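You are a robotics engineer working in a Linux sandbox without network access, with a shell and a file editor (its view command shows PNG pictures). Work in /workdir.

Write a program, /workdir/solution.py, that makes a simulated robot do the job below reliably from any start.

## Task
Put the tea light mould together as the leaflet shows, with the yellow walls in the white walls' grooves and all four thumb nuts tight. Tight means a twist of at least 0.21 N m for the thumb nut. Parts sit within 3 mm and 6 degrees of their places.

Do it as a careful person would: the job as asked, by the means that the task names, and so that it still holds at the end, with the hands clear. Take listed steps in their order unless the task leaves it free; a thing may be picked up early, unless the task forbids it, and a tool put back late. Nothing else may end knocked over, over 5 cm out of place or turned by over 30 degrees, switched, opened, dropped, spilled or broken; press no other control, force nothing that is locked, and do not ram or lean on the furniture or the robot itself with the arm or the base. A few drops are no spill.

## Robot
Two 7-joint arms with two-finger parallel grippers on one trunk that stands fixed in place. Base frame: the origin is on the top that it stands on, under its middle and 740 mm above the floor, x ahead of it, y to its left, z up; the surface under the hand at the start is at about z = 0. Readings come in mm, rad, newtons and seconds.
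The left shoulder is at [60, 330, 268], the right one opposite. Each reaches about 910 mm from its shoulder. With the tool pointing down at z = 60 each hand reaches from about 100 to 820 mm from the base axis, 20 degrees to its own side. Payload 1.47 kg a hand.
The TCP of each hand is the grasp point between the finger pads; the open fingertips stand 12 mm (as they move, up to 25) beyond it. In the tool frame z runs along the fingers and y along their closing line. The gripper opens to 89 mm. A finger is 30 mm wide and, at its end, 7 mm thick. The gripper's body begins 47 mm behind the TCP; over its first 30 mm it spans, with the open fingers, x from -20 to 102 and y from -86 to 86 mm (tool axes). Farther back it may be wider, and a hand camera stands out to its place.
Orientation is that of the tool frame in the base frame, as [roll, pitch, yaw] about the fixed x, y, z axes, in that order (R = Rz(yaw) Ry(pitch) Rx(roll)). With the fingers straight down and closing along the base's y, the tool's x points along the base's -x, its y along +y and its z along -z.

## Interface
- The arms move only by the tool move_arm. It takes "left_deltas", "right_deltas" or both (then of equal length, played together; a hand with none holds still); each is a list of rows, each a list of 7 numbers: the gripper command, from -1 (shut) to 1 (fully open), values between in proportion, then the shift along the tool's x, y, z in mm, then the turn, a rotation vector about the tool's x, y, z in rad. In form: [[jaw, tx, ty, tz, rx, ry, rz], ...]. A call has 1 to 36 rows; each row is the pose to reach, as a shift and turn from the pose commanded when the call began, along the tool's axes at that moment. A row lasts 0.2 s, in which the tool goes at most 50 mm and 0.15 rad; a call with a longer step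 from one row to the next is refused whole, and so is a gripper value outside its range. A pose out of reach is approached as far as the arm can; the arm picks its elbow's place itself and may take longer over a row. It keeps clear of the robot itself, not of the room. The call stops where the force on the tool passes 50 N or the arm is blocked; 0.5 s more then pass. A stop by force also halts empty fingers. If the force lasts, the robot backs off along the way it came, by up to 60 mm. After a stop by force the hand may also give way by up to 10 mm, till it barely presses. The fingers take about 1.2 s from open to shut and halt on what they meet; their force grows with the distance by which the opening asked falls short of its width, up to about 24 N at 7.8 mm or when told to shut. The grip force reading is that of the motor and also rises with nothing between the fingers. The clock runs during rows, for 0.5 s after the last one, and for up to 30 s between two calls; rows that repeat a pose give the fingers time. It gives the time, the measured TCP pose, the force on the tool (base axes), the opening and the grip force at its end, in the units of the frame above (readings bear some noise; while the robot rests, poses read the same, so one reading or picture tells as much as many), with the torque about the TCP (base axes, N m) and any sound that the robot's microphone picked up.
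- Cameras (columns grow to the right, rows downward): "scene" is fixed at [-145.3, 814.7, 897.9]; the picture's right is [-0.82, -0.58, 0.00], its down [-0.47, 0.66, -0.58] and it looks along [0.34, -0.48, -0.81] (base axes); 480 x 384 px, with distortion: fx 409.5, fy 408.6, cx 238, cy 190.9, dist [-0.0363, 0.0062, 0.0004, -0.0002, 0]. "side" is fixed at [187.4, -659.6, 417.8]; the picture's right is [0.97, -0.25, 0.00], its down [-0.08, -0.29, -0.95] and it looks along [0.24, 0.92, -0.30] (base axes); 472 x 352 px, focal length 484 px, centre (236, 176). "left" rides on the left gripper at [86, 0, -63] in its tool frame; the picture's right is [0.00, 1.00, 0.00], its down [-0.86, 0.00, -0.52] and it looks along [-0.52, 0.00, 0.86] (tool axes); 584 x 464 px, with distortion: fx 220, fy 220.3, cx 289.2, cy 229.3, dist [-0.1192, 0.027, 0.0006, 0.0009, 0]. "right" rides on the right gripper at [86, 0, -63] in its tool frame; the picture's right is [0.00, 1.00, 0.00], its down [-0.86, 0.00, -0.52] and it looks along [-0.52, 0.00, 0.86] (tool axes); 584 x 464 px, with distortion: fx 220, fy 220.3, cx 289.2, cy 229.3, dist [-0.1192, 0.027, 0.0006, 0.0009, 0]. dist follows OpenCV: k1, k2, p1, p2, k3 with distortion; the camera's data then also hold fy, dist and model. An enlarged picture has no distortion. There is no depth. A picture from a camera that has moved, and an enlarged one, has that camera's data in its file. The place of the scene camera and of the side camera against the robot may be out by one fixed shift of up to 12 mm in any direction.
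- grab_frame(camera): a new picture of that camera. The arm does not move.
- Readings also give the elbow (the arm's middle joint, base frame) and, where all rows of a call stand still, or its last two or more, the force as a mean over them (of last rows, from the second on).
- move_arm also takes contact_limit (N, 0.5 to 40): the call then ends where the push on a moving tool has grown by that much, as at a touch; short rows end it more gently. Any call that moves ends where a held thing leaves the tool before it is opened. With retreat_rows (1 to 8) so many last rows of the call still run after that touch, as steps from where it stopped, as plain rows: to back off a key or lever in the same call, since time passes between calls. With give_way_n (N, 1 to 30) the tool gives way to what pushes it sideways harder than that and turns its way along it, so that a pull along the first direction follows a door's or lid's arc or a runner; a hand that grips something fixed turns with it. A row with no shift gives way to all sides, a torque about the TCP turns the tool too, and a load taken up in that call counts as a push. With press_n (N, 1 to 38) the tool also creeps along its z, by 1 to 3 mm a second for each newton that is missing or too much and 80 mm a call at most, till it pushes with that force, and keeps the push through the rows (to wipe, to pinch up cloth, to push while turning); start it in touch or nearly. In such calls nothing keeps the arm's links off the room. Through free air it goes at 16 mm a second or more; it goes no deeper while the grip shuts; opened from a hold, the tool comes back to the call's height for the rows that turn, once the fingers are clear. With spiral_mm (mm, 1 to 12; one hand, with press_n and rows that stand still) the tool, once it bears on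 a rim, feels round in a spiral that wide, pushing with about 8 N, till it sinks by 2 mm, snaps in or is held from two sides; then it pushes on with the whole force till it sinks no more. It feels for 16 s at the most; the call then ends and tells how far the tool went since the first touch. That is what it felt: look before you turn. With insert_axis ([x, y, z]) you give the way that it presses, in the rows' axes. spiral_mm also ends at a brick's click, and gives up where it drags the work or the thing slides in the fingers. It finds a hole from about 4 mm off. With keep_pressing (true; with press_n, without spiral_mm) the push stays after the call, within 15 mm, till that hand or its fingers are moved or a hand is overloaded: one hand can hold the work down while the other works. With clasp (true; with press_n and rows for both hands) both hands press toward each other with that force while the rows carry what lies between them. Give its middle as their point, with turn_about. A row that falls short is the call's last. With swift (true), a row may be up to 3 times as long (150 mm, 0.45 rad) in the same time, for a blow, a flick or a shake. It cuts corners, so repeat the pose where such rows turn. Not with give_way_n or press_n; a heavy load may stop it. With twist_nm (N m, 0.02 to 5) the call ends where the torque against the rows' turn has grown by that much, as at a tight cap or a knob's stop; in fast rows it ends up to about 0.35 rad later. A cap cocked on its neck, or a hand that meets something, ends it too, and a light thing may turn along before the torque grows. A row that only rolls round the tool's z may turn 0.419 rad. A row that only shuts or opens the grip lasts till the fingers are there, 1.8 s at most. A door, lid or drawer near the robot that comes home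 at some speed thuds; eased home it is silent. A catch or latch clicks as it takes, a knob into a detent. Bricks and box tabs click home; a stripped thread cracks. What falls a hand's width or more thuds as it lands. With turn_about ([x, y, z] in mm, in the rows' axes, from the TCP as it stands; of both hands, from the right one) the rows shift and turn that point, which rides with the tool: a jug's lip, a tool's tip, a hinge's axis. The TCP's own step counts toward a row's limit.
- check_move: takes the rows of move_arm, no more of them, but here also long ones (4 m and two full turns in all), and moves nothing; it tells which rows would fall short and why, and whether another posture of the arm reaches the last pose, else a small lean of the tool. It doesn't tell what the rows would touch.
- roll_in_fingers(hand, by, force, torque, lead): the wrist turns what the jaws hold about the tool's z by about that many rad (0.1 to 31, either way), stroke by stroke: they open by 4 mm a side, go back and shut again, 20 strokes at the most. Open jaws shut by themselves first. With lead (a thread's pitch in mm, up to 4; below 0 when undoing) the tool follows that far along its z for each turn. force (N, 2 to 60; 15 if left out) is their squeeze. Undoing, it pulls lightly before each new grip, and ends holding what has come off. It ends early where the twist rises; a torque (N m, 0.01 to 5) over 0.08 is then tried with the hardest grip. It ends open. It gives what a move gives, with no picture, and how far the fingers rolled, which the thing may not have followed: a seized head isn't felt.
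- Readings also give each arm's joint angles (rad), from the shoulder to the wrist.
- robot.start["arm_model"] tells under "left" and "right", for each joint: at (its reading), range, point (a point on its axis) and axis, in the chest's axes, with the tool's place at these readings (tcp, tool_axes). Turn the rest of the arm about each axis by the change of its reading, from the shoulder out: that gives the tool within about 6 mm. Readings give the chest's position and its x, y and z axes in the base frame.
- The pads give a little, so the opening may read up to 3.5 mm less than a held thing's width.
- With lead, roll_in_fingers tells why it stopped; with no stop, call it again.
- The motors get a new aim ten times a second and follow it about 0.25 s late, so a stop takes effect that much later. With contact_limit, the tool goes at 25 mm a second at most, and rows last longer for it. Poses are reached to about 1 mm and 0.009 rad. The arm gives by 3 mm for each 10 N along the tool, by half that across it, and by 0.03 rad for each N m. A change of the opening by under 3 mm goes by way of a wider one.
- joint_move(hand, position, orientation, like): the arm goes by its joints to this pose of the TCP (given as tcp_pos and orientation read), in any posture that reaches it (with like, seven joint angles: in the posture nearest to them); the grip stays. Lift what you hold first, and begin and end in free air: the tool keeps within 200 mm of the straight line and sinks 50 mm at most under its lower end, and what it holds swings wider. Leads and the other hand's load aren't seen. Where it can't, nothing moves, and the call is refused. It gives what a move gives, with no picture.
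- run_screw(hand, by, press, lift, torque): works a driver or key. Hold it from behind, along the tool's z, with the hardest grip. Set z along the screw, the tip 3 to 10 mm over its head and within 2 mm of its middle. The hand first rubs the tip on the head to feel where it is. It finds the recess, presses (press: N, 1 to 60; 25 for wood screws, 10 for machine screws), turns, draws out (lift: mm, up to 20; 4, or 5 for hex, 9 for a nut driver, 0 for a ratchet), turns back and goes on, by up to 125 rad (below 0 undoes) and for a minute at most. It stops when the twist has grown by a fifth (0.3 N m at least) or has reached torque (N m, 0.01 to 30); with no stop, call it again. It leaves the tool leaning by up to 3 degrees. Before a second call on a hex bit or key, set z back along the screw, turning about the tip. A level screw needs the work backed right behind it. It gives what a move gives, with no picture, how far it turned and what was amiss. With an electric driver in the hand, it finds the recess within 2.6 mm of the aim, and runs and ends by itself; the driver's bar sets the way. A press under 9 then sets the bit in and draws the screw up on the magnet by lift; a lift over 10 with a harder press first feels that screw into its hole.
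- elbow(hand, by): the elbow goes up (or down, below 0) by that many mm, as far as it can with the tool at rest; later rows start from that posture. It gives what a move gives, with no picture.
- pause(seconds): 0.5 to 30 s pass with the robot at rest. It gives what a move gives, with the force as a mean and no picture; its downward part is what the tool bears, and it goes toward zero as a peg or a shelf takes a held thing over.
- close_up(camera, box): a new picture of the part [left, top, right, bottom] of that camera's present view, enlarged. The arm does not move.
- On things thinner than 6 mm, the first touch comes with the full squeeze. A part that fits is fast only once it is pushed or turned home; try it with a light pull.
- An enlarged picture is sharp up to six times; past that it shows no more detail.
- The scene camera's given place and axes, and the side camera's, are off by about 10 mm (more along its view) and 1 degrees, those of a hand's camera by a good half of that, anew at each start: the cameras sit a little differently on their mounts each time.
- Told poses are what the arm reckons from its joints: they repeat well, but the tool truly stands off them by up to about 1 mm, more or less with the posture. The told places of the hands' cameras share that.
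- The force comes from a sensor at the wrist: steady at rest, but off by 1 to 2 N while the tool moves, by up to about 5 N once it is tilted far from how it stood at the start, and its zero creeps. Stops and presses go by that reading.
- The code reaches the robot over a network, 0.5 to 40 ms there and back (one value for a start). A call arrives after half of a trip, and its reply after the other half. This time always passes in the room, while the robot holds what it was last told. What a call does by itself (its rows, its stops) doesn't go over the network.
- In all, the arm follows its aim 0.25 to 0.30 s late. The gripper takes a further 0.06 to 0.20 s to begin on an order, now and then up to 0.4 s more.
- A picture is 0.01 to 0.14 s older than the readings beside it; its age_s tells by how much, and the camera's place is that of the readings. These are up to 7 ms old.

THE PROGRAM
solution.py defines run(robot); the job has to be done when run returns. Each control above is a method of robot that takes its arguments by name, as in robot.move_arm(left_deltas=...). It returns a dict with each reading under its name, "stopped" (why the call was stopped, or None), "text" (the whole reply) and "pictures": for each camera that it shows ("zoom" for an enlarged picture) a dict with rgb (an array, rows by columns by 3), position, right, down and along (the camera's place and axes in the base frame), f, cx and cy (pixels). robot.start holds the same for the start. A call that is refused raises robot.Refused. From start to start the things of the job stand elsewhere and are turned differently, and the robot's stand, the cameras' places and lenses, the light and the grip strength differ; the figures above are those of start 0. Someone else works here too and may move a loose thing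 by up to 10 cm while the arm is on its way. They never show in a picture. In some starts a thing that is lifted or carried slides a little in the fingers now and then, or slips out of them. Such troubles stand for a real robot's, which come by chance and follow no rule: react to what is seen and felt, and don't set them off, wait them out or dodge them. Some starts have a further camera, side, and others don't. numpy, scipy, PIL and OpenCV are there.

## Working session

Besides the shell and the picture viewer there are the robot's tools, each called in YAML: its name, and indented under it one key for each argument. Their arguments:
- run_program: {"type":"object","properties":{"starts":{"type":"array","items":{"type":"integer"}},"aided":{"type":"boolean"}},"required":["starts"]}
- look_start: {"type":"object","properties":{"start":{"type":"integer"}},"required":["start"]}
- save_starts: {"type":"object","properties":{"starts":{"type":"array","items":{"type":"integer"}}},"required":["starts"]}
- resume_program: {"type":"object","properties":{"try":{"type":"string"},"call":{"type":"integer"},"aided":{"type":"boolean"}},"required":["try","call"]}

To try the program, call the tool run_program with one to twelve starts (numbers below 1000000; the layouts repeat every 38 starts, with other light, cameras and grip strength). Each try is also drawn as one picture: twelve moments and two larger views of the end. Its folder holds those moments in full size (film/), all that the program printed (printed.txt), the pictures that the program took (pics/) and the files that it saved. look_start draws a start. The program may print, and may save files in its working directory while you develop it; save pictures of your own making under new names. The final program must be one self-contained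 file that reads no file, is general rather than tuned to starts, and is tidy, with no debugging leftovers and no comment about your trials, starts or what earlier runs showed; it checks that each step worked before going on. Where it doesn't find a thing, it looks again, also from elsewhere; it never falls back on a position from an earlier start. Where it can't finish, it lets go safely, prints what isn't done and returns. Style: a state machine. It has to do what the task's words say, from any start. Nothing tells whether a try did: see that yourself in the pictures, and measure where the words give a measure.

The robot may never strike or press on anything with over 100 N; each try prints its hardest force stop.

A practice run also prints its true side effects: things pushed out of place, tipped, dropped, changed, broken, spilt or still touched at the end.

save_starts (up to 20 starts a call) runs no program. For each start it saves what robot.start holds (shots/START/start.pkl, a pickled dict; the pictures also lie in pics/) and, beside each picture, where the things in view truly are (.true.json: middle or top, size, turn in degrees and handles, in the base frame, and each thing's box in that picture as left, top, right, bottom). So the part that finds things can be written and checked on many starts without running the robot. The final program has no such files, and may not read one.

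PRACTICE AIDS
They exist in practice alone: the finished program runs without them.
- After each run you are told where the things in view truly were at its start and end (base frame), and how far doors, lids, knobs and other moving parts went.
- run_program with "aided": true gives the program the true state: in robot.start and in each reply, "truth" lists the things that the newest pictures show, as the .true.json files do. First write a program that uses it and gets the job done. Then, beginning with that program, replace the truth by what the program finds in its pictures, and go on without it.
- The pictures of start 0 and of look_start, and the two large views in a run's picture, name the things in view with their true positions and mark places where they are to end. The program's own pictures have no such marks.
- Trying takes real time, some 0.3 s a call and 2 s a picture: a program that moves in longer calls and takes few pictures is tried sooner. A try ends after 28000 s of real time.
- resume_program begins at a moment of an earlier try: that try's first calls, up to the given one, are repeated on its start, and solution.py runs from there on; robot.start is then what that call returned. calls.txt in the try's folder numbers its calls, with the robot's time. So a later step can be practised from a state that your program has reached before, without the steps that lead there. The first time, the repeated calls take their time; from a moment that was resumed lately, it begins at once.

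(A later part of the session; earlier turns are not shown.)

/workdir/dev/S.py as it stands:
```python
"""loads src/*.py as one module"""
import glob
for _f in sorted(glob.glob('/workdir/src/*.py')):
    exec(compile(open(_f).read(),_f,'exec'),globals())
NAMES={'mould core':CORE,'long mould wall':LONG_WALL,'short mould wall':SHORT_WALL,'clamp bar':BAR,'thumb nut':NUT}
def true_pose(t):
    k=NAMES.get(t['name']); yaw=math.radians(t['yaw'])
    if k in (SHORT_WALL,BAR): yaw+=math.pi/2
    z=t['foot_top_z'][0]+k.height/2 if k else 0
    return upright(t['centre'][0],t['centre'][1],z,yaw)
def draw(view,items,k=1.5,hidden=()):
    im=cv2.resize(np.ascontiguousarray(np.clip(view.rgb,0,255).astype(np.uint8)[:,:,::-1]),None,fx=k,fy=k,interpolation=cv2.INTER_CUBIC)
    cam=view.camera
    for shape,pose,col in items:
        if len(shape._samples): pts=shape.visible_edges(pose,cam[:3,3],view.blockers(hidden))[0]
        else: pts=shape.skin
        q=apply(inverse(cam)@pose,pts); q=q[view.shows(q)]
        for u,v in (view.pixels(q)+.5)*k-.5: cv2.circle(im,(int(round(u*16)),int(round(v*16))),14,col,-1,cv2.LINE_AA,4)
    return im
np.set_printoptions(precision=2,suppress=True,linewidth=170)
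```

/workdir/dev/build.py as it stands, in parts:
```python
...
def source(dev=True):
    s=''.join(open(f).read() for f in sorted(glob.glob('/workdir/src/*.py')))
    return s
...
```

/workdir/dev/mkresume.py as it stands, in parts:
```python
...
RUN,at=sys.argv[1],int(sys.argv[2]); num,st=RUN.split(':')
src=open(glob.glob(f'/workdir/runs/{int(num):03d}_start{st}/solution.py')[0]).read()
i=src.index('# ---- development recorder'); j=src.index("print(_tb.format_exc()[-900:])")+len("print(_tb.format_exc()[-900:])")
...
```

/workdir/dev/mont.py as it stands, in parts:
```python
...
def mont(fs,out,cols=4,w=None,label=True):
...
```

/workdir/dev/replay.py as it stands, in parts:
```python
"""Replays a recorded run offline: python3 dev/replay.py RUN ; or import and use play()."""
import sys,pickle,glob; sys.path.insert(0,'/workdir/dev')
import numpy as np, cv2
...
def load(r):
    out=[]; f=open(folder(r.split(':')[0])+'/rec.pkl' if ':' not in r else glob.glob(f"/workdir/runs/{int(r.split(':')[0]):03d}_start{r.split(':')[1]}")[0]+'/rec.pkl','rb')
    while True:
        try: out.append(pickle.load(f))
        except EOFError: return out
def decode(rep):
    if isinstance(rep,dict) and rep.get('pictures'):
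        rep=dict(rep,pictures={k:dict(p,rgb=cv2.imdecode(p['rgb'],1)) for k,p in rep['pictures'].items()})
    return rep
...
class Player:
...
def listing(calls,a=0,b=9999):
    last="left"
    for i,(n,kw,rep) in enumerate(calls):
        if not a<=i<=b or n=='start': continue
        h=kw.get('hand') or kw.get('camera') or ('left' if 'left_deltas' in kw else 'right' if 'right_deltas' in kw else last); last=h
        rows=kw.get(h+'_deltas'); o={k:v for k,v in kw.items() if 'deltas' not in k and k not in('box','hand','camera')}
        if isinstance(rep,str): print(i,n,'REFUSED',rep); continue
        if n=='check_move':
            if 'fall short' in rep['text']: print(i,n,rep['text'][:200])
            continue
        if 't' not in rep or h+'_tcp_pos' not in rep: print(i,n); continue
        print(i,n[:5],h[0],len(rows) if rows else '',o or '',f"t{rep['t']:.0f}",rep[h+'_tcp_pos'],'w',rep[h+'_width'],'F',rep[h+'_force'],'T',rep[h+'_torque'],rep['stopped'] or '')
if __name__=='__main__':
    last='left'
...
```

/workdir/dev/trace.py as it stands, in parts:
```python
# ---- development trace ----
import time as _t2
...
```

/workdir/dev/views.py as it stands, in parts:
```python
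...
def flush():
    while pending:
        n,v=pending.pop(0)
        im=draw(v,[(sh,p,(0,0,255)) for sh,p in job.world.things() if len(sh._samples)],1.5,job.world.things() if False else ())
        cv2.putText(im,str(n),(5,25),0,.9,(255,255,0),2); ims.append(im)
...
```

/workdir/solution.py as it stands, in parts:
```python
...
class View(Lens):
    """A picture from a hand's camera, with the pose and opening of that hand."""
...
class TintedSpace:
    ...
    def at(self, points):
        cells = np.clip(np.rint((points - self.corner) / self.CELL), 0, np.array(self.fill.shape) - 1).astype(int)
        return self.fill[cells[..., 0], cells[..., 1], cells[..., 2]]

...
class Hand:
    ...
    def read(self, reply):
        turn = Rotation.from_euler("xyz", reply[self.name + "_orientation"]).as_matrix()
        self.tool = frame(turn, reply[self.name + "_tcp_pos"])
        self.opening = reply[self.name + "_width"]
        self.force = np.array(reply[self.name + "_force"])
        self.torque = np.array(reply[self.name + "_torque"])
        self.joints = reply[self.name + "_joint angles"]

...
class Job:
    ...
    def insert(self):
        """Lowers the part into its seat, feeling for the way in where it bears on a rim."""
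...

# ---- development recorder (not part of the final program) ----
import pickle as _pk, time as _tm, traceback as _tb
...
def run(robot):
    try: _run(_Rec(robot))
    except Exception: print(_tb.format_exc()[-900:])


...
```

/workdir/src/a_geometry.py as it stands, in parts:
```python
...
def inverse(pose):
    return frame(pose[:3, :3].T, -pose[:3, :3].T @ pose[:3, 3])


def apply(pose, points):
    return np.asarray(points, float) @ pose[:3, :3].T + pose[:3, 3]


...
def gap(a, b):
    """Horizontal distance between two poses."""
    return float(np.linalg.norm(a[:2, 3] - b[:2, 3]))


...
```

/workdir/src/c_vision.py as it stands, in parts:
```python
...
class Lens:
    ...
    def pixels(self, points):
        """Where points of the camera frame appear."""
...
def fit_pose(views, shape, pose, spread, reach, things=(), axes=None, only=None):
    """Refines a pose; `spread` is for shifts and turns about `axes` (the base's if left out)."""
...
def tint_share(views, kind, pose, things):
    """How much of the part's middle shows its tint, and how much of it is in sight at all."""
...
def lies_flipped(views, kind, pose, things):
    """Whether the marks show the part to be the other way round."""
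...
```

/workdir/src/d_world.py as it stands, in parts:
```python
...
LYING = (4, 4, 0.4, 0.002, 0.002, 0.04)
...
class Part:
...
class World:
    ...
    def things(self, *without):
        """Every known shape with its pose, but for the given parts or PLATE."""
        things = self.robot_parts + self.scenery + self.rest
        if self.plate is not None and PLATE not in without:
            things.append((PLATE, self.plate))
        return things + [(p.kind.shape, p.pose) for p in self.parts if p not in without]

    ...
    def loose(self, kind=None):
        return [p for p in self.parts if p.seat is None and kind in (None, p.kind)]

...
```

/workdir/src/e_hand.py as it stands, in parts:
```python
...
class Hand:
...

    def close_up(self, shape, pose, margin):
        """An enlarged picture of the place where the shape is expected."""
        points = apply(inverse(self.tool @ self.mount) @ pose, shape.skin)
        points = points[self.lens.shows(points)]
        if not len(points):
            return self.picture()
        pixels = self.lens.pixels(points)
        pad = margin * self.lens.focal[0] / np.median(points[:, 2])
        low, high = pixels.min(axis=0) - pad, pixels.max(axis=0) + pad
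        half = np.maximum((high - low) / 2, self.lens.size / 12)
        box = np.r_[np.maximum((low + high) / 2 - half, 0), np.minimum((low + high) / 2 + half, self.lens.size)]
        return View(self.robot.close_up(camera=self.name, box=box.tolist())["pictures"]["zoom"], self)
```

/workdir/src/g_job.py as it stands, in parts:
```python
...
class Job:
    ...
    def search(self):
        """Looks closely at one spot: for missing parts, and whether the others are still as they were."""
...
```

View /workdir/tmp/a.png

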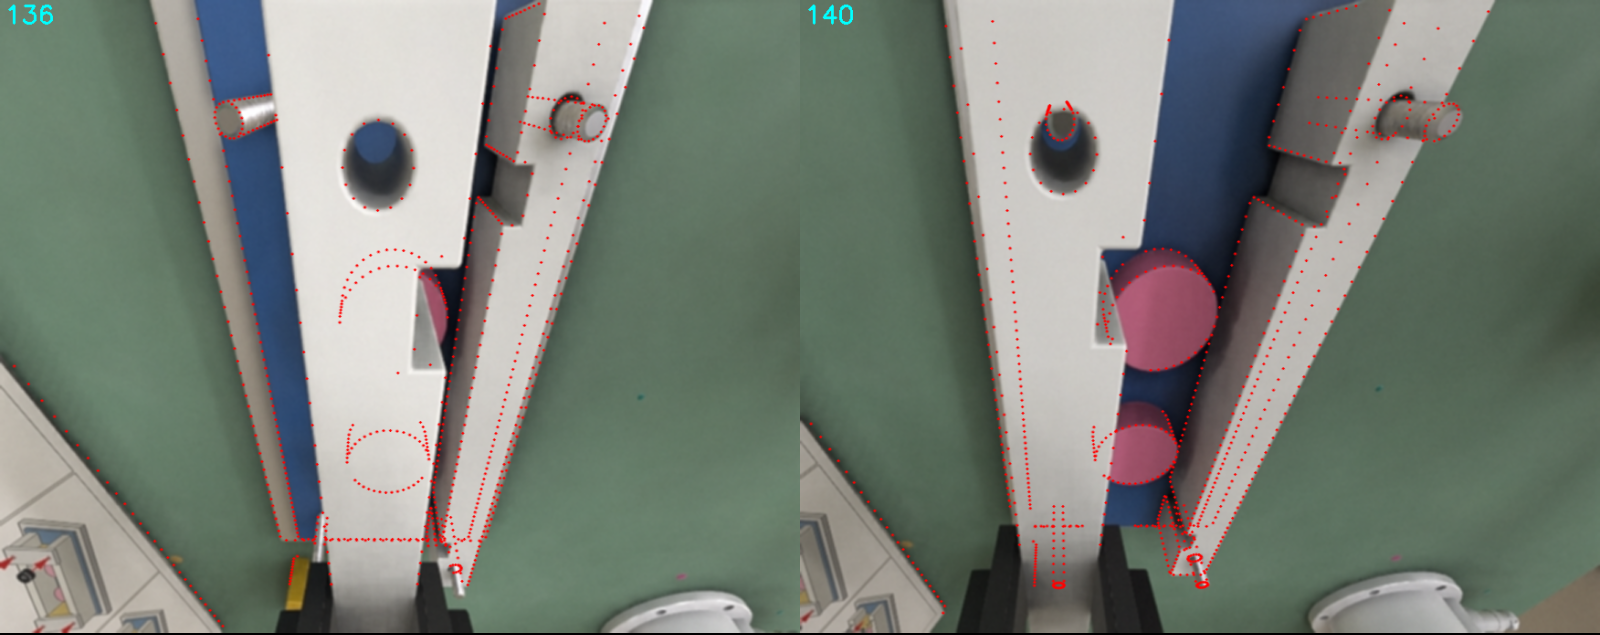

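```bash
cd /workdir; cat > dev/tr.py <<'EOF'
import sys,glob,re
r,st=sys.argv[1].split(':'); a=int(sys.argv[2]) if len(sys.argv)>2 else 0; b=int(sys.argv[3]) if len(sys.argv)>3 else 99999
plain=re.compile(r'(approach -> reach|reach -> grasp|grasp -> carry|carry -> align|align -> insert|release -> verify|verify -> choose|choose -> search|carry -> set_down|set_down -> release|tighten -> release|recover -> \w+) *$')
last=set()
for l in open(f'/workdir/runs/{int(r):03d}_start{st}/trace.txt'):
    l=l.rstrip(); m=re.match(r'n(\d+) ',l)
    if m and not a<=int(m.group(1))<=b: continue
    if plain.search(l): continue
    for x,y in (('mould core','C'),('long wall','L'),('short wall','S'),('clamp bar','B'),('thumb nut','N'),(' -> approach','')): l=l.replace(x,y)
    if ' missing [' in l:
        items=re.findall(r'[CLSBN](?:#\d)?T?\([^)]*\)',l)
        def key(i):
            v=[int(x) for x in re.match(r'[^(]*\((-?\d+),(-?\d+),(-?\d+)',i).groups()]; return i.split('(')[0],v
        new=[i for i in items if not any(key(i)[0]==key(j)[0] and max(abs(p-q) for p,q in zip(key(i)[1],key(j)[1]))<4 for j in last)]
        head=l[:l.index(items[0])] if items else l[:l.index(' missing')]
        last=items; l=head+' '.join(new)+l[l.index(' missing'):]
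    print(l[:300])
EOF
python3 dev/tr.py 14:15 0 720
```

```text
n0 t0 cpu13.0 survey -> choose C(125,136,10) C(117,-8,10) L(351,362,20) L(351,241,20) S(451,165,20) S(527,393,20) B(314,-208,16) B(351,-272,16) N(446,-110,8) N(129,-138,8) N(210,-243,8) N(369,-354,8) missing [0, 0, 0, 0, 0] scenery 3 rest 1
n36 t44 cpu4.9 choose left C(125,136,10) -> 0 [325.  74.  50.] cost 4.3 lean -0.25 open 56
n55 t80 cpu0.0 insert -> release h 0.2
n59 t85 cpu1.4 choose left C(117,-8,10) -> 1 [321.   6.  51.] cost 4.5 lean -0.25 open 56
n78 t105 cpu0.0 insert -> release h 0.1
n82 t110 cpu0.6 choose left L(351,241,20) -> 0 [362.  37.  66.] cost 3.3 lean 0.00 open 36
n101 t131 cpu0.0 insert -> release h -0.1
n105 t139 cpu0.2 choose left L(352,361,20) -> 1 [285.  41.  66.] cost 3.7 lean 0.00 open 36
n124 t158 cpu0.0 insert -> release h 0.5
n128 t166 cpu0.5 choose left S(450,164,20) -> 0 [328. 116.  66.] cost 3.1 lean 0.00 open 28
n147 t185 cpu0.0 insert -> release h 0.6
n151 t193 cpu0.1 choose left S(527,393,20) -> 1 [318. -38.  66.] cost 3.4 lean 0.00 open 28
n158 t202 cpu0.0 grasp -> EXC Setback('the S is no longer between the fingers')
n162 t206 cpu3.8 search -> choose C#0(325,73,29) C#1(321,5,29) L#1(285,41,40) L#0(361,37,40) S#0(327,116,40) missing [0, 0, 0, 0, 0] scenery 3 rest 1
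n179 t222 cpu0.3 choose left S(528,392,20) -> 1 [318. -38.  66.] cost 6.6 lean 0.00 open 28
n198 t245 cpu0.0 insert -> EXC Setback('the S stopped 13.7 mm over its seat') h 13.7
n201 t249 cpu0.3 reconsider -> carry left S(319,-38,234) -> 1 [319. -38.  66.] cost 6.6 lean 0.00 open 28
n218 t267 cpu0.0 insert -> release h -0.2
n222 t274 cpu0.4 choose left B(314,-208,16) -> 1 [318. -53.  87.] cost 3.6 lean 0.00 open 52
n241 t292 cpu0.0 insert -> release h -0.9
n245 t299 cpu0.2 choose right B(350,-273,16) -> 0 [329. 131.  86.] cost 6.7 lean 0.00 open 52
n275 t341 cpu0.3 align -> EXC Setback('the B has slid too far in the fingers')
n282 t346 cpu0.6 reconsider -> carry right B(329,131,240) -> None [302. 260.  26.] cost 6.7 lean 0.00 open 52
n299 t366 cpu0.9 search -> choose B#1(321,-53,65) B(301,260,4) S#1(321,-38,41) missing [0, 0, 0, 0, 0] scenery 3 rest 1
n318 t396 cpu0.1 choose left B(301,260,4) -> 0 [331. 131.  87.] cost 2.1 lean -0.00 open 52
n337 t419 cpu0.0 insert -> release h 0.9
n341 t425 cpu7.9 choose right N(446,-110,8) -> 1 [359. -55.  96.] cost 1.2 lean 0.00 open 43
n344 t440 cpu0.1 approach -> EXC Setback('the N is not where it was')
n350 t448 cpu4.6 search -> choose B#0(329,131,66) missing [0, 0, 0, 0, 1] scenery 3 rest 1
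n369 t474 cpu5.0 search -> choose N(447,-110,7) missing [0, 0, 0, 0, 0] scenery 3 rest 1
n386 t494 cpu7.9 choose left N(447,-110,7) -> 1 [357. -55.  97.] cost 1.2 lean 0.00 open 43
n405 t525 cpu0.0 insert -> tighten h 6.6
n410 t550 cpu3.8 choose left N(128,-139,8) -> 3 [281. -50.  96.] cost 3.1 lean 0.00 open 43
n429 t573 cpu0.0 insert -> tighten h 6.4
n434 t597 cpu1.1 choose left N(210,-244,8) -> 2 [367. 129.  98.] cost 4.8 lean 0.00 open 43
n453 t620 cpu0.0 insert -> tighten h 6.6
n458 t653 cpu33.2 choose left N(369,-355,8) -> None [ 444. -163.   25.] cost 16.6 lean 1.18 open 43
n477 t708 cpu0.1 verify -> EXC Setback('the N is not seen where it was left')
n480 t710 cpu3.5 search -> choose N#3T(278,-50,81) N#2T(365,129,81) N#1T(354,-54,81) missing [0, 0, 0, 0, 1] scenery 3 rest 1
n497 t729 cpu4.9 search -> choose N(307,49,40 up [-0.3  -0.59  0.75]) missing [0, 0, 0, 0, 0] scenery 3 rest 1
n514 t748 cpu42.5 choose right N(307,49,40 up [ 0.67 -0.    0.75]) -> None [ 431. -196.   36.] cost 44.7 lean 0.20 open 43
n517 t785 cpu0.1 approach -> EXC Setback('the N is not where it was')
n523 t794 cpu8.8 search -> choose N(441,-176,7) N(307,-22,22 up [-0.54  0.69 -0.47]) missing [0, 0, 0, 0, 0] scenery 3 rest 1
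n542 t819 cpu27.2 choose right N(441,-176,7) -> 3 [280. -49.  97.] cost 1.3 lean 0.00 open 43
n545 t853 cpu0.1 approach -> EXC Setback('the N is not where it was')
n551 t860 cpu5.0 search -> choose  missing [0, 0, 0, 0, 0] scenery 3 rest 1
n570 t886 cpu29.4 choose right N(440,-176,8) -> 3 [280. -49.  97.] cost 1.4 lean -0.00 open 43
n584 t935 cpu0.1 align -> EXC Setback('the plate is not where it was')
n587 t937 cpu1.0 reconsider -> carry right N(280,-49,240) -> 0 [289. 138.  96.] cost 1.4 lean -0.00 open 43
n604 t949 cpu0.0 insert -> tighten h 6.1
n609 t973 cpu54.2 choose -> EXC Setback('no N within sight and reach')
n611 t1005 cpu0.7 survey -> choose N#0T(292,135,81) missing [0, 0, 0, 0, 0] scenery 3 rest 1
n629 t1024 cpu51.9 choose -> EXC Setback('no N within sight and reach')
n631 t1056 cpu0.6 survey -> choose  missing [0, 0, 0, 0, 0] scenery 3 rest 1
n647 t1068 cpu52.7 choose -> EXC Setback('no N within sight and reach')
n649 t1100 cpu0.6 survey -> choose  missing [0, 0, 0, 0, 0] scenery 3 rest 1
n665 t1111 cpu48.2 choose -> EXC Setback('no N within sight and reach')
n667 t1143 cpu0.6 survey -> choose  missing [0, 0, 0, 0, 0] scenery 3 rest 1
n683 t1154 cpu48.7 choose -> EXC Setback('no N within sight and reach')
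n685 t1186 cpu0.6 survey -> choose  missing [0, 0, 0, 0, 0] scenery 3 rest 1
n701 t1198 cpu49.4 choose -> EXC Setback('no N within sight and reach')
n703 t1230 cpu0.7 survey -> choose  missing [0, 0, 0, 0, 0] scenery 3 rest 1
n719 t1242 cpu60.7 choose -> EXC Setback('no N within sight and reach')
```

```bash
cd /workdir; python3 dev/tr.py 14:5 | grep -v "insert -> release" | head -60; echo; python3 dev/tr.py 14:22 | grep -v "insert -> release" | head -50
```

```text
n0 t0 cpu12.1 survey -> choose C(435,-99,10) C(125,12,10) L(474,283,20) L(351,475,20) S(103,474,20) S(546,599,20) B(316,-20,16) B(270,39,16) N(489,-0,8) N(484,109,8) N(413,84,8) N(118,212,8) missing [0, 0, 0, 0, 0] scenery 3 rest 1
n36 t45 cpu1.7 choose left C(435,-99,10) -> 1 [338. 241.  47.] cost 1.0 lean 0.00 open 56
n59 t83 cpu0.9 choose left C(125,12,10) -> 0 [321. 307.  47.] cost 2.3 lean 0.00 open 56
n83 t110 cpu0.6 choose left L(351,475,20) -> 1 [293. 265.  66.] cost 3.3 lean 0.00 open 36
n106 t140 cpu0.2 choose left L(474,283,20) -> 0 [367. 284.  66.] cost 3.6 lean 0.00 open 36
n129 t173 cpu0.6 choose left S(546,599,20) -> 0 [310. 349.  66.] cost 3.4 lean 0.00 open 28
n152 t204 cpu0.2 choose left S(103,474,20) -> 1 [354. 201.  70.] cost 10.1 lean -0.50 open 28
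n175 t235 cpu0.4 choose left B(270,39,16) -> 1 [352. 186.  86.] cost 3.6 lean 0.00 open 52
n198 t258 cpu0.1 choose left B(316,-20,16) -> 0 [307. 363.  86.] cost 3.7 lean 0.00 open 52
n221 t283 cpu4.8 choose left N(413,84,8) -> 1 [390. 195.  95.] cost 1.2 lean 0.00 open 43
n240 t306 cpu0.0 insert -> tighten h 6.8
n246 t337 cpu2.6 choose left N(484,109,8) -> 3 [317. 176.  97.] cost 1.3 lean 0.00 open 43
n247 t337 cpu0.2 approach -> choose
n251 t345 cpu3.7 search -> choose C#1(338,241,30) C#0(321,307,30) L#0(367,284,40) L#1(293,265,41) S#1(349,200,41) S#0(310,349,41) B#0(307,363,65) B#1(354,186,65) N#1T(391,195,82) missing [0, 0, 0, 0, 1] scenery 3 rest 1
n268 t364 cpu4.3 search -> choose N(490,-0,7) missing [0, 0, 0, 0, 0] scenery 3 rest 1
n285 t384 cpu2.6 choose left N(484,109,8) -> 3 [317. 176.  97.] cost 1.3 lean 0.00 open 43
n286 t384 cpu0.1 approach -> choose
n290 t396 cpu4.3 search -> choose  missing [0, 0, 0, 0, 0] scenery 3 rest 1
n307 t415 cpu2.8 choose left N(484,109,8) -> 3 [317. 176.  97.] cost 1.3 lean 0.00 open 43
n308 t415 cpu0.2 approach -> choose
n312 t427 cpu4.3 search -> choose  missing [0, 0, 0, 0, 0] scenery 3 rest 1
n329 t446 cpu2.9 choose left N(484,109,8) -> 3 [317. 176.  97.] cost 1.3 lean 0.00 open 43
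n330 t446 cpu0.1 approach -> choose
n334 t459 cpu4.6 search -> choose  missing [0, 0, 0, 0, 0] scenery 3 rest 1
n351 t478 cpu2.7 choose left N(484,109,8) -> 3 [317. 176.  97.] cost 1.3 lean 0.00 open 43
n352 t478 cpu0.2 approach -> choose
n356 t490 cpu4.0 search -> choose  missing [0, 0, 0, 0, 0] scenery 3 rest 1
n373 t509 cpu2.6 choose left N(484,109,8) -> 3 [317. 176.  97.] cost 1.3 lean 0.00 open 43
n374 t509 cpu0.1 approach -> choose
n378 t521 cpu4.5 search -> choose  missing [0, 0, 0, 0, 0] scenery 3 rest 1
n395 t540 cpu2.7 choose left N(484,109,8) -> 3 [317. 176.  97.] cost 1.3 lean 0.00 open 43
n396 t540 cpu0.1 approach -> choose
n400 t552 cpu4.8 search -> choose  missing [0, 0, 0, 0, 0] scenery 3 rest 1
n417 t572 cpu2.7 choose left N(484,109,8) -> 3 [317. 176.  97.] cost 1.3 lean 0.00 open 43
n418 t572 cpu0.1 approach -> choose
n422 t584 cpu4.8 search -> choose  missing [0, 0, 0, 0, 0] scenery 3 rest 1
n439 t603 cpu2.9 choose left N(484,109,8) -> 3 [317. 176.  97.] cost 1.3 lean 0.00 open 43
n440 t603 cpu0.2 approach -> choose
n444 t616 cpu4.4 search -> choose  missing [0, 0, 0, 0, 0] scenery 3 rest 1
n461 t635 cpu2.8 choose left N(484,109,8) -> 3 [317. 176.  97.] cost 1.3 lean 0.00 open 43
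n462 t635 cpu0.1 approach -> choose
n466 t648 cpu4.1 search -> choose  missing [0, 0, 0, 0, 0] scenery 3 rest 1
n483 t667 cpu2.7 choose left N(484,109,8) -> 3 [317. 176.  97.] cost 1.3 lean 0.00 open 43
n484 t667 cpu0.1 approach -> choose
n488 t678 cpu4.8 search -> choose  missing [0, 0, 0, 0, 0] scenery 3 rest 1
n505 t698 cpu2.7 choose left N(484,109,8) -> 3 [317. 176.  97.] cost 1.3 lean 0.00 open 43
n506 t698 cpu0.1 approach -> choose
n510 t710 cpu4.3 search -> choose  missing [0, 0, 0, 0, 0] scenery 3 rest 1
n527 t729 cpu2.5 choose left N(484,109,8) -> 3 [317. 176.  97.] cost 1.3 lean 0.00 open 43
n528 t729 cpu0.1 approach -> choose
n532 t741 cpu4.7 search -> choose  missing [0, 0, 0, 0, 0] scenery 3 rest 1
n549 t760 cpu2.6 choose left N(484,109,8) -> 3 [317. 176.  97.] cost 1.3 lean 0.00 open 43
n550 t760 cpu0.1 approach -> choose
n554 t773 cpu4.2 search -> choose  missing [0, 0, 0, 0, 0] scenery 3 rest 1
n571 t792 cpu2.6 choose left N(484,109,8) -> 3 [317. 176.  97.] cost 1.3 lean 0.00 open 43
n572 t792 cpu0.1 approach -> choose
n576 t804 cpu4.7 search -> choose  missing [0, 0, 0, 0, 0] scenery 3 rest 1
n593 t823 cpu2.9 choose left N(484,109,8) -> 3 [317. 176.  97.] cost 1.3 lean 0.00 open 43
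n594 t823 cpu0.2 approach -> choose
n598 t836 cpu4.3 search -> choose  missing [0, 0, 0, 0, 0] scenery 3 rest 1

n0 t0 cpu14.4 survey -> choose C(399,61,10) C(64,-116,10) L(486,336,20) L(294,254,20) S(338,185,20) S(441,183,20) B(301,-247,16) B(313,-321,16) N(327,-170,8) N(155,-212,8) N(535,-274,8) missing [0, 0, 0, 0, 1] scenery 2 rest 1
n36 t44 cpu4.7 search -> choose N(620,-627,8 up [ 0.48  0.07 -0.88]) missing [0, 0, 0, 0, 0] scenery 2 rest 1
n53 t73 cpu7.0 choose right N(620,-627,8 up [ 0.48  0.   -0.88]) -> None [ 408. -114.   30.] cost 37.9 lean -0.28 open 43
n56 t89 cpu1.0 approach -> EXC Setback('the N is not where it was')
n78 t119 cpu3.9 search -> choose  missing [0, 0, 0, 0, 1] scenery 2 rest 1
n99 t139 cpu3.6 search -> choose  missing [0, 0, 0, 0, 1] scenery 2 rest 1
n116 t159 cpu4.9 search -> choose N(146,-378,7) missing [0, 0, 0, 0, 0] scenery 2 rest 1
n133 t178 cpu1.9 choose right C(399,61,10) -> 0 [244.  40.  47.] cost 0.7 lean 0.00 open 56
n157 t215 cpu0.7 choose left C(64,-116,10) -> 1 [249. -28.  47.] cost 2.0 lean 0.00 open 56
n183 t252 cpu0.8 choose left L(294,254,20) -> 0 [284.   9.  66.] cost 3.3 lean 0.00 open 36
n206 t280 cpu0.2 choose left L(486,336,20) -> 1 [209.   3.  66.] cost 3.4 lean 0.00 open 36
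n229 t309 cpu0.8 choose left S(337,184,20) -> 0 [240.  83.  66.] cost 3.0 lean 0.00 open 28
n252 t336 cpu0.3 choose left S(441,182,20) -> 1 [252. -71.  66.] cost 3.4 lean 0.00 open 28
n275 t363 cpu0.6 choose right B(301,-247,16) -> 1 [254. -85.  86.] cost 3.3 lean 0.00 open 52
n300 t392 cpu0.3 choose right B(313,-320,16) -> 0 [242.  98.  85.] cost 3.7 lean 0.00 open 52
n324 t419 cpu6.5 choose left N(328,-169,8) -> 1 [292. -83.  96.] cost 1.2 lean 0.00 open 43
n345 t451 cpu0.0 insert -> tighten h 5.8
n351 t493 cpu2.6 choose right N(536,-275,8) -> 3 [216. -88.  98.] cost 1.7 lean 0.00 open 43
n365 t516 cpu0.1 align -> EXC Setback('the plate is not where it was')
n368 t518 cpu1.4 reconsider -> carry right N(215,-88,239) -> 2 [280. 102.  96.] cost 1.7 lean 0.00 open 43
n385 t531 cpu0.0 insert -> tighten h 6.5
n391 t571 cpu15.2 choose -> EXC Setback('no N within sight and reach')
n436 t594 cpu4.5 survey -> EXC Setback('the plate was not found') C#0(243,40,29) C#1(248,-28,29) L#1(208,4,40) L#0(284,9,38) S#0(241,83,39) S#1(251,-71,39) B#1(252,-85,63) B#0(240,98,63) N#1T(290,-83,79) N#2T(278,101,80) missing [0, 0, 0, 0, 0] scenery 2 rest 1
n454 t613 cpu4.6 survey -> EXC Setback('the plate was not found')  missing [0, 0, 0, 0, 0] scenery 2 rest 1
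n472 t632 cpu4.3 survey -> EXC Setback('the plate was not found')  missing [0, 0, 0, 0, 0] scenery 2 rest 1
n490 t649 cpu4.3 survey -> EXC Setback('the plate was not found')  missing [0, 0, 0, 0, 0] scenery 2 rest 1
n508 t667 cpu4.5 survey -> EXC Setback('the plate was not found')  missing [0, 0, 0, 0, 0] scenery 2 rest 1
n526 t685 cpu4.4 survey -> EXC Setback('the plate was not found')  missing [0, 0, 0, 0, 0] scenery 2 rest 1
n544 t703 cpu4.7 survey -> EXC Setback('the plate was not found')  missing [0, 0, 0, 0, 0] scenery 2 rest 1
n562 t721 cpu5.2 survey -> EXC Setback('the plate was not found')  missing [0, 0, 0, 0, 0] scenery 2 rest 1
n580 t740 cpu4.1 survey -> EXC Setback('the plate was not found')  missing [0, 0, 0, 0, 0] scenery 2 rest 1
n598 t757 cpu4.2 survey -> EXC Setback('the plate was not found')  missing [0, 0, 0, 0, 0] scenery 2 rest 1
n616 t775 cpu4.6 survey -> EXC Setback('the plate was not found')  missing [0, 0, 0, 0, 0] scenery 2 rest 1
n634 t793 cpu4.6 survey -> EXC Setback('the plate was not found')  missing [0, 0, 0, 0, 0] scenery 2 rest 1
n652 t811 cpu4.5 survey -> EXC Setback('the plate was not found')  missing [0, 0, 0, 0, 0] scenery 2 rest 1
n670 t829 cpu5.0 survey -> EXC Setback('the plate was not found')  missing [0, 0, 0, 0, 0] scenery 2 rest 1
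n688 t848 cpu4.8 survey -> EXC Setback('the plate was not found')  missing [0, 0, 0, 0, 0] scenery 2 rest 1
n706 t866 cpu4.2 survey -> EXC Setback('the plate was not found')  missing [0, 0, 0, 0, 0] scenery 2 rest 1
n724 t884 cpu4.5 survey -> EXC Setback('the plate was not found')  missing [0, 0, 0, 0, 0] scenery 2 rest 1
n742 t902 cpu4.5 survey -> EXC Setback('the plate was not found')  missing [0, 0, 0, 0, 0] scenery 2 rest 1
n760 t920 cpu4.2 survey -> EXC Setback('the plate was not found')  missing [0, 0, 0, 0, 0] scenery 2 rest 1
n778 t937 cpu4.9 survey -> EXC Setback('the plate was not found')  missing [0, 0, 0, 0, 0] scenery 2 rest 1
n796 t955 cpu4.8 survey -> EXC Setback('the plate was not found')  missing [0, 0, 0, 0, 0] scenery 2 rest 1
n814 t974 cpu4.4 survey -> EXC Setback('the plate was not found')  missing [0, 0, 0, 0, 0] scenery 2 rest 1
n832 t992 cpu4.1 survey -> EXC Setback('the plate was not found')  missing [0, 0, 0, 0, 0] scenery 2 rest 1
n850 t1009 cpu4.7 survey -> EXC Setback('the plate was not found')  missing [0, 0, 0, 0, 0] scenery 2 rest 1
n868 t1027 cpu4.1 survey -> EXC Setback('the plate was not found')  missing [0, 0, 0, 0, 0] scenery 2 rest 1
n886 t1045 cpu4.1 survey -> EXC Setback('the plate was not found')  missing [0, 0, 0, 0, 0] scenery 2 rest 1
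n904 t1062 cpu4.5 survey -> EXC Setback('the plate was not found')  missing [0, 0, 0, 0, 0] scenery 2 rest 1
n920 t1074 cpu0.0 finish -> None
```

```bash
cd /workdir; python3 dev/tr.py 14:31 | head -12; echo; python3 dev/tr.py 14:8 | grep -v "insert -> release" | head -50
```

```text
n0 t0 cpu14.0 survey -> choose C(128,48,10) C(132,-76,10) L(421,303,20) L(284,208,20) S(422,154,20) S(78,211,20) B(316,-348,16) B(320,-273,16) N(388,-144,8) N(424,-48,8) N(388,65,8) N(114,-220,8) missing [0, 0, 0, 0, 0] scenery 2 rest 1
n36 t44 cpu1.1 choose left C(132,-76,10) -> 1 [273.  -3.  47.] cost 0.7 lean 0.00 open 56
n46 t70 cpu0.0 carry -> EXC Setback('the arm was stopped in row 3 (left hand): the held thing left the tool; the commanded pose is now the measured one')
n50 t73 cpu4.4 search -> choose C(181,-27,10 up [-0. -0. -1.]) missing [0, 0, 0, 0, 0] scenery 2 rest 1
n67 t92 cpu15.2 choose left C(181,-27,10 up [-0. -0. -1.]) -> None [ 281. -175.   31.] cost 40.8 lean -0.39 open 56
n86 t138 cpu3.3 choose -> EXC Setback('no clear way')
n88 t144 cpu0.3 survey -> EXC Setback('the plate was not found') C(299,-180,20 up [1. 0. 0.]) missing [0, 0, 0, 0, 0] scenery 2 rest 1
n96 t147 cpu0.3 survey -> EXC Setback('the plate was not found')  missing [0, 0, 0, 0, 0] scenery 2 rest 1
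n102 t150 cpu0.3 survey -> EXC Setback('the plate was not found')  missing [0, 0, 0, 0, 0] scenery 2 rest 1
n108 t152 cpu0.3 survey -> EXC Setback('the plate was not found')  missing [0, 0, 0, 0, 0] scenery 2 rest 1
n114 t155 cpu0.3 survey -> EXC Setback('the plate was not found')  missing [0, 0, 0, 0, 0] scenery 2 rest 1
n120 t157 cpu0.3 survey -> EXC Setback('the plate was not found')  missing [0, 0, 0, 0, 0] scenery 2 rest 1

n0 t0 cpu12.9 survey -> choose C(158,110,10) C(173,263,10) L(278,337,20) L(247,475,20) S(258,413,20) S(481,224,20) B(287,-101,16) B(316,-33,16) N(431,-52,8) N(399,-200,8) N(439,100,8) N(123,-16,8) missing [0, 0, 0, 0, 0] scenery 3 rest 1
n36 t45 cpu4.6 choose left C(158,110,10) -> 0 [331. 198.  47.] cost 0.7 lean 0.00 open 56
n59 t86 cpu2.7 choose left C(173,263,10) -> 1 [335. 128.  52.] cost 6.0 lean -0.50 open 56
n82 t114 cpu0.7 choose left L(279,338,20) -> 0 [369. 165.  69.] cost 4.1 lean -0.25 open 36
n105 t143 cpu0.3 choose left L(246,475,20) -> 1 [293. 165.  66.] cost 5.5 lean 0.00 open 30
n128 t172 cpu0.7 choose left S(481,224,20) -> 0 [332. 241.  65.] cost 3.1 lean 0.00 open 28
n151 t200 cpu0.3 choose left S(258,412,20) -> 1 [331.  88.  66.] cost 5.8 lean 0.00 open 28
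n170 t219 cpu0.0 insert -> EXC Setback('the S stopped 38.2 mm over its seat') h 38.2
n172 t222 cpu0.3 reconsider -> carry left S(331,88,234) -> 1 [330.  88.  66.] cost 5.8 lean 0.00 open 28
n193 t247 cpu0.3 choose left B(316,-33,16) -> 0 [332. 256.  85.] cost 3.4 lean 0.00 open 52
n216 t275 cpu0.1 choose left B(286,-101,16) -> 1 [331.  73.  86.] cost 3.9 lean 0.00 open 52
n239 t303 cpu8.4 choose left N(439,100,8) -> 1 [369.  73.  97.] cost 1.2 lean 0.00 open 43
n240 t303 cpu0.2 approach -> choose
n244 t317 cpu7.5 search -> choose C#0(331,198,30) C#1(331,130,30) L#0(369,164,40) L#1(293,164,40) S#1(331,87,41) S#0(332,241,40) B#1(331,72,65) B#0(332,256,64) N(314,170,37 up [0.71 0.04 0.7 ]) missing [0, 0, 0, 0, 0] scenery 3 rest 1
n261 t336 cpu27.1 choose left N(439,100,8) -> 1 [369.  73.  97.] cost 1.2 lean 0.00 open 43
n262 t336 cpu0.2 approach -> choose
n266 t372 cpu4.4 search -> choose N(320,167,37 up [0.71 0.   0.7 ]) missing [0, 0, 0, 0, 0] scenery 3 rest 1
n283 t391 cpu28.8 choose left N(320,167,37 up [0.71 0.   0.7 ]) -> None [ 452. -145.   37.] cost 43.9 lean 0.13 open 43
n284 t391 cpu0.1 approach -> EXC Setback('the N is not where it was')
n290 t430 cpu4.8 search -> choose  missing [0, 0, 0, 0, 1] scenery 3 rest 1
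n307 t448 cpu4.1 search -> choose  missing [0, 0, 0, 0, 1] scenery 3 rest 1
n324 t469 cpu5.0 search -> choose N(26,46,84 up [-0.18 -0.98 -0.  ]) missing [0, 0, 0, 0, 0] scenery 3 rest 1
n341 t490 cpu22.4 choose left N(439,100,8) -> 1 [369.  72.  96.] cost 1.2 lean 0.00 open 43
n358 t517 cpu0.1 approach -> choose
n362 t530 cpu4.4 search -> choose  missing [0, 0, 0, 0, 0] scenery 3 rest 1
n379 t549 cpu23.4 choose left N(439,100,8) -> 1 [369.  72.  96.] cost 1.2 lean 0.00 open 43
n396 t575 cpu0.2 approach -> choose
n400 t588 cpu4.3 search -> choose  missing [0, 0, 0, 0, 0] scenery 3 rest 1
n417 t608 cpu15.0 choose right N(26,46,84 up [ 1. -0. -0.]) -> None [ 469. -155.   30.] cost 41.7 lean -0.26 open 31
n451 t667 cpu0.1 grasp -> EXC Setback('the fingers closed to 0 mm on the N')
n456 t673 cpu6.8 search -> choose  missing [0, 0, 0, 0, 2] scenery 3 rest 1
n476 t703 cpu4.8 search -> choose N(123,-16,8) N(399,-200,8) missing [0, 0, 0, 0, 0] scenery 3 rest 1
n493 t727 cpu12.9 choose left N(439,100,8) -> 1 [369.  73.  96.] cost 1.2 lean 0.00 open 43
n494 t727 cpu0.1 approach -> choose
n498 t751 cpu8.1 search -> choose N(310,174,35 up [-0.64  0.12  0.76]) missing [0, 0, 0, 0, 0] scenery 3 rest 1
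n515 t770 cpu39.7 choose left N(439,100,8) -> 1 [369.  73.  96.] cost 1.2 lean 0.00 open 43
n516 t770 cpu0.2 approach -> choose
n520 t806 cpu4.7 search -> choose N(314,179,35 up [ 0.65 -0.    0.76]) missing [0, 0, 0, 0, 0] scenery 3 rest 1
n537 t825 cpu36.6 choose left N(439,101,8) -> 1 [369.  73.  96.] cost 1.2 lean 0.00 open 43
n538 t825 cpu0.2 approach -> choose
n542 t860 cpu5.5 search -> choose  missing [0, 0, 0, 0, 0] scenery 3 rest 1
n559 t880 cpu39.0 choose left N(439,100,8) -> 1 [369.  73.  96.] cost 1.2 lean 0.00 open 43
n560 t880 cpu0.2 approach -> choose
n564 t915 cpu5.3 search -> choose  missing [0, 0, 0, 0, 0] scenery 3 rest 1
n581 t934 cpu37.4 choose left N(439,100,8) -> 1 [369.  73.  96.] cost 1.2 lean 0.00 open 43
n582 t934 cpu0.2 approach -> choose
n586 t970 cpu5.2 search -> choose  missing [0, 0, 0, 0, 0] scenery 3 rest 1
n603 t989 cpu36.8 choose left N(439,100,8) -> 1 [369.  73.  96.] cost 1.2 lean 0.00 open 43
n604 t989 cpu0.2 approach -> choose
n608 t1025 cpu4.4 search -> choose  missing [0, 0, 0, 0, 0] scenery 3 rest 1
```

```bash
cd /workdir; cat > dev/at.py <<'EOF'
"""at.py RUN:START n1 n2 ... : replays with the run's OWN source; returns snapshots (view, world copy) at those picture calls. cached in tmp/snap_RUN.pkl"""
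import sys,os,glob,pickle,types,io,copy; sys.path.insert(0,'/workdir/dev')
import replay, numpy as np, cv2
import S
def own(RUN):
    num,st=RUN.split(':')
    src=open(glob.glob(f'/workdir/runs/{int(num):03d}_start{st}/solution.py')[0]).read()
    i=src.index('# ---- development recorder'); j=src.index("print(_tb.format_exc()[-900:])")+len("print(_tb.format_exc()[-900:])")
    rest=src[j:]
    if '# ---- development trace' in rest: rest=rest[:rest.index('# ---- development trace')]
    m=types.ModuleType('M'); sys.modules['M']=m; exec(src[:i]+rest,m.__dict__); return m.__dict__
EOF
cat >> dev/trace.py <<'EOF'
# snapshots of the beliefs at each picture
import pickle as _p3
_sf=open('snap.pkl','wb'); _J=[]
_ji=Job.__init__
def _jinit(s,*a):
    _ji(s,*a); _J.append(s)
Job.__init__=_jinit
_vi=View.__init__
def _vinit(s,picture,hand):
    _vi(s,picture,hand); j=_J[-1]; w=j.world; p=j.plan
    nm=lambda sh:[k for k,v in globals().items() if v is sh][0]
    import sys
    f=sys._getframe(); st=[]
    while f: st.append(f.f_code.co_name); f=f.f_back
    _p3.dump(dict(n=j.robot.n,stack=st,hand=hand.name,tool=s.tool,opening=hand.opening,mount=hand.mount,cal=hand.calibrated,plate=w.plate,
        scenery=[(nm(a),b) for a,b in w.scenery],rest=[(nm(a),b) for a,b in w.rest],
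        parts=[(nm(q.kind),q.pose,q.seat,q.on_plate) for q in w.parts],part=w.parts.index(p.part) if p and p.part in w.parts else None,in_hand=p and p.in_hand,holding=j.holding),_sf); _sf.flush()
View.__init__=_vinit
EOF
cat > dev/mksnap.py <<'EOF'
"""makes snap.pkl for runs that have none, by replay with their own source"""
import sys,os; sys.path.insert(0,'/workdir/dev')
import at,replay,glob
RUN,upto=sys.argv[1],int(sys.argv[2]); num,st=RUN.split(':'); ns=at.own(RUN)
os.chdir(f'/workdir/runs/{int(num):03d}_start{st}')
t=open('/workdir/dev/trace.py').read(); exec(t[t.index('# snapshots'):],ns)
calls=replay.load(RUN)[:upto]
try: ns['run'](replay.Player(calls))
except replay.End as e: print(RUN,'end',e)
EOF
(python3 dev/mksnap.py 14:1 230; python3 dev/mksnap.py 14:5 990; python3 dev/mksnap.py 14:31 100;  python3 dev/mksnap.py 14:22 475) > tmp/s1.log 2>&1 &
(python3 dev/mksnap.py 14:15 608;  python3 dev/mksnap.py 14:8 520) > tmp/s2.log 2>&1 ; wait; grep -v Setback tmp/s1.log tmp/s2.log
```

```text
tmp/s1.log:14:1 end call 230: move_arm
tmp/s1.log:The mould is put together and all four nuts are tight.
tmp/s1.log:14:31 end call 100: move_arm
tmp/s1.log:14:22 end call 475: pause
tmp/s2.log:14:15 end call 608: move_arm
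tmp/s2.log:14:8 end call 520: grab_frame
```

```bash
cd /workdir; cat > dev/snap.py <<'EOF'
"""Snapshots of a run, rebuilt with the present source.  snap.py RUN:START n1,n2,a-b [cols width] draws them."""
import sys,pickle,types,functools; sys.path.insert(0,'/workdir/dev')
import replay,S; from S import *; from mont import mont
@functools.lru_cache(maxsize=2)
def data(RUN):
    num,st=RUN.split(':'); f=open(f'/workdir/runs/{int(num):03d}_start{st}/snap.pkl','rb'); out={}
    while True:
        try: d=pickle.load(f); out[d['n']]=d
        except (EOFError,pickle.UnpicklingError): break
    return replay.load(RUN),out
def job_at(RUN,n):
    calls,sn=data(RUN); d=sn[n]; job=Job(replay.Player(calls)); w=job.world; w.plate=d['plate']
    w.scenery=[(getattr(S,a),b) for a,b in d['scenery']]; w.rest=[(getattr(S,a),b) for a,b in d['rest']]
    for k,pose,seat,on in d['parts']:
        p=Part(getattr(S,k),pose); p.seat,p.on_plate=seat,on; w.parts.append(p)
    for m in sorted(sn):
        e=sn[m]; h=job.hands[e['hand']=='right']
        if m<=n: h.mount,h.calibrated=e['mount'],e['cal']
    job.part=None if d['part'] is None else w.parts[d['part']]; job.hand=job.hands[d['hand']=='right']; job.d=d
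    return job
def view(RUN,n,job=None):
    calls,sn=data(RUN); d=sn[n]; job=job or job_at(RUN,n); h=job.hands[d['hand']=='right']
    for m in range(n,-1,-1):
        if isinstance(calls[m][2],dict) and h.name+'_tcp_pos' in calls[m][2] and calls[m][0] not in('grab_frame','close_up'): h.read(calls[m][2]); break
    rep=replay.decode(calls[n][2]); pic=rep['pictures'].get('zoom') or rep['pictures'][h.name]
    v=View(pic,h); v.n=n; return v
def state(d): return [s for s in d['stack'] if s in 'survey search approach grasp set_down align verify reconsider calibrate'.split()][0]
def picture(v,things,label='',hide=True):
    im=draw(v,[(sh,p,(0,0,255)) for sh,p in things if len(sh._samples)],1.5)
    cv2.putText(im,f'{v.n} {label}',(5,25),0,.9,(255,255,0),2); return im
def crop(v,im,pose,mm=60,k=1.5):
    q=apply(inverse(v.camera),pose[None,:3,3]); u=(v.pixels(q)[0]+.5)*k; r=int(mm*v.focal[0]/q[0,2]*k)
    return cv2.resize(cv2.getRectSubPix(im,(2*r,2*r),tuple(map(float,u))),(400,400),interpolation=cv2.INTER_CUBIC)
def numbers(txt,sn):
    out=[]
    for t in txt.split(','):
        a,_,b=t.partition('-'); out+=[n for n in sorted(sn) if int(a)<=n<=int(b or a)]
    return out
if __name__=='__main__':
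    RUN=sys.argv[1]; ims=[]
    for n in numbers(sys.argv[2],data(RUN)[1]):
        j=job_at(RUN,n); ims.append(picture(view(RUN,n,j),j.world.things(),state(j.d)))
    mont(ims,'/workdir/tmp/a.png',int(sys.argv[3]) if len(sys.argv)>3 else 2,int(sys.argv[4]) if len(sys.argv)>4 else 700)
EOF
cat > tmp/t1.py <<'EOF'
import sys; sys.path.insert(0,'/workdir/dev')
from snap import *
ims=[]
for RUN,a,b in (('14:5',246,251),('14:8',240,244),('14:15',344,350),('14:15',158,162),('14:15',477,480),('14:15',545,551)):
    for n in numbers(f'{a}-{b}',data(RUN)[1]):
        j=job_at(RUN,n); v=view(RUN,n,j); w=j.world
        for p in w.loose():
            if gap(p.pose,j.part.pose)<170:
                f=fit_pose([v],p.kind.shape,p.pose,LYING,9,w.things(p))
                print(RUN,n,state(j.d),p is j.part,p.kind.name,p.pose[:3,3],f'sup {f.support:.2f} sc {f.score:.2f} n {f.count}',f.parameters[:3],np.round(tint_share([v],p.kind,f.pose,w.things(p)),2),lies_flipped([v],p.kind,f.pose,w.things(p)))
        ims.append(picture(v,w.things(),RUN))
mont(ims,'/workdir/tmp/a.png',3,640)
EOF
python3 tmp/t1.py
```

```text
14:5 246 verify False thumb nut [484.   108.69   7.5 ] sup 0.87 sc 0.65 n 46 [ 0.29 -0.72 -0.03] [0.97 0.92] False
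14:5 251 approach False thumb nut [489.14  -0.78   7.5 ] sup 0.43 sc 0.35 n 60 [0.1  0.1  0.02] [0.09 1.  ] False
14:5 251 approach True thumb nut [484.   108.69   7.5 ] sup 0.92 sc 0.71 n 60 [ 0.11 -0.02 -0.01] [1. 1.] False
14:8 244 approach False thumb nut [431.34 -51.6    7.5 ] sup 0.45 sc 0.31 n 60 [-0.65 -0.96 -0.  ] [0.13 1.  ] False
14:8 244 approach True thumb nut [439.46  99.73   7.5 ] sup 0.97 sc 0.71 n 60 [-0.25  0.48  0.  ] [0.84 1.  ] False
14:15 348 approach True thumb nut [ 446.33 -109.62    7.5 ] sup 0.72 sc 0.44 n 60 [-0.63 -0.45  0.05] [0.2 1. ] False
14:15 159 grasp True short wall [528.85 390.99  20.  ] sup 0.76 sc 0.52 n 88 [0.15 0.   0.08] [0.42 1.  ] False
14:15 478 verify True thumb nut [ 440.  -180.     7.5] sup 0.47 sc 0.32 n 60 [ 1.06  2.47 -0.  ] [0.06 1.  ] False
14:15 549 approach True thumb nut [ 440.7  -175.57    7.5 ] sup 0.80 sc 0.42 n 60 [-0.29 -0.67  0.05] [0.21 1.  ] False
```

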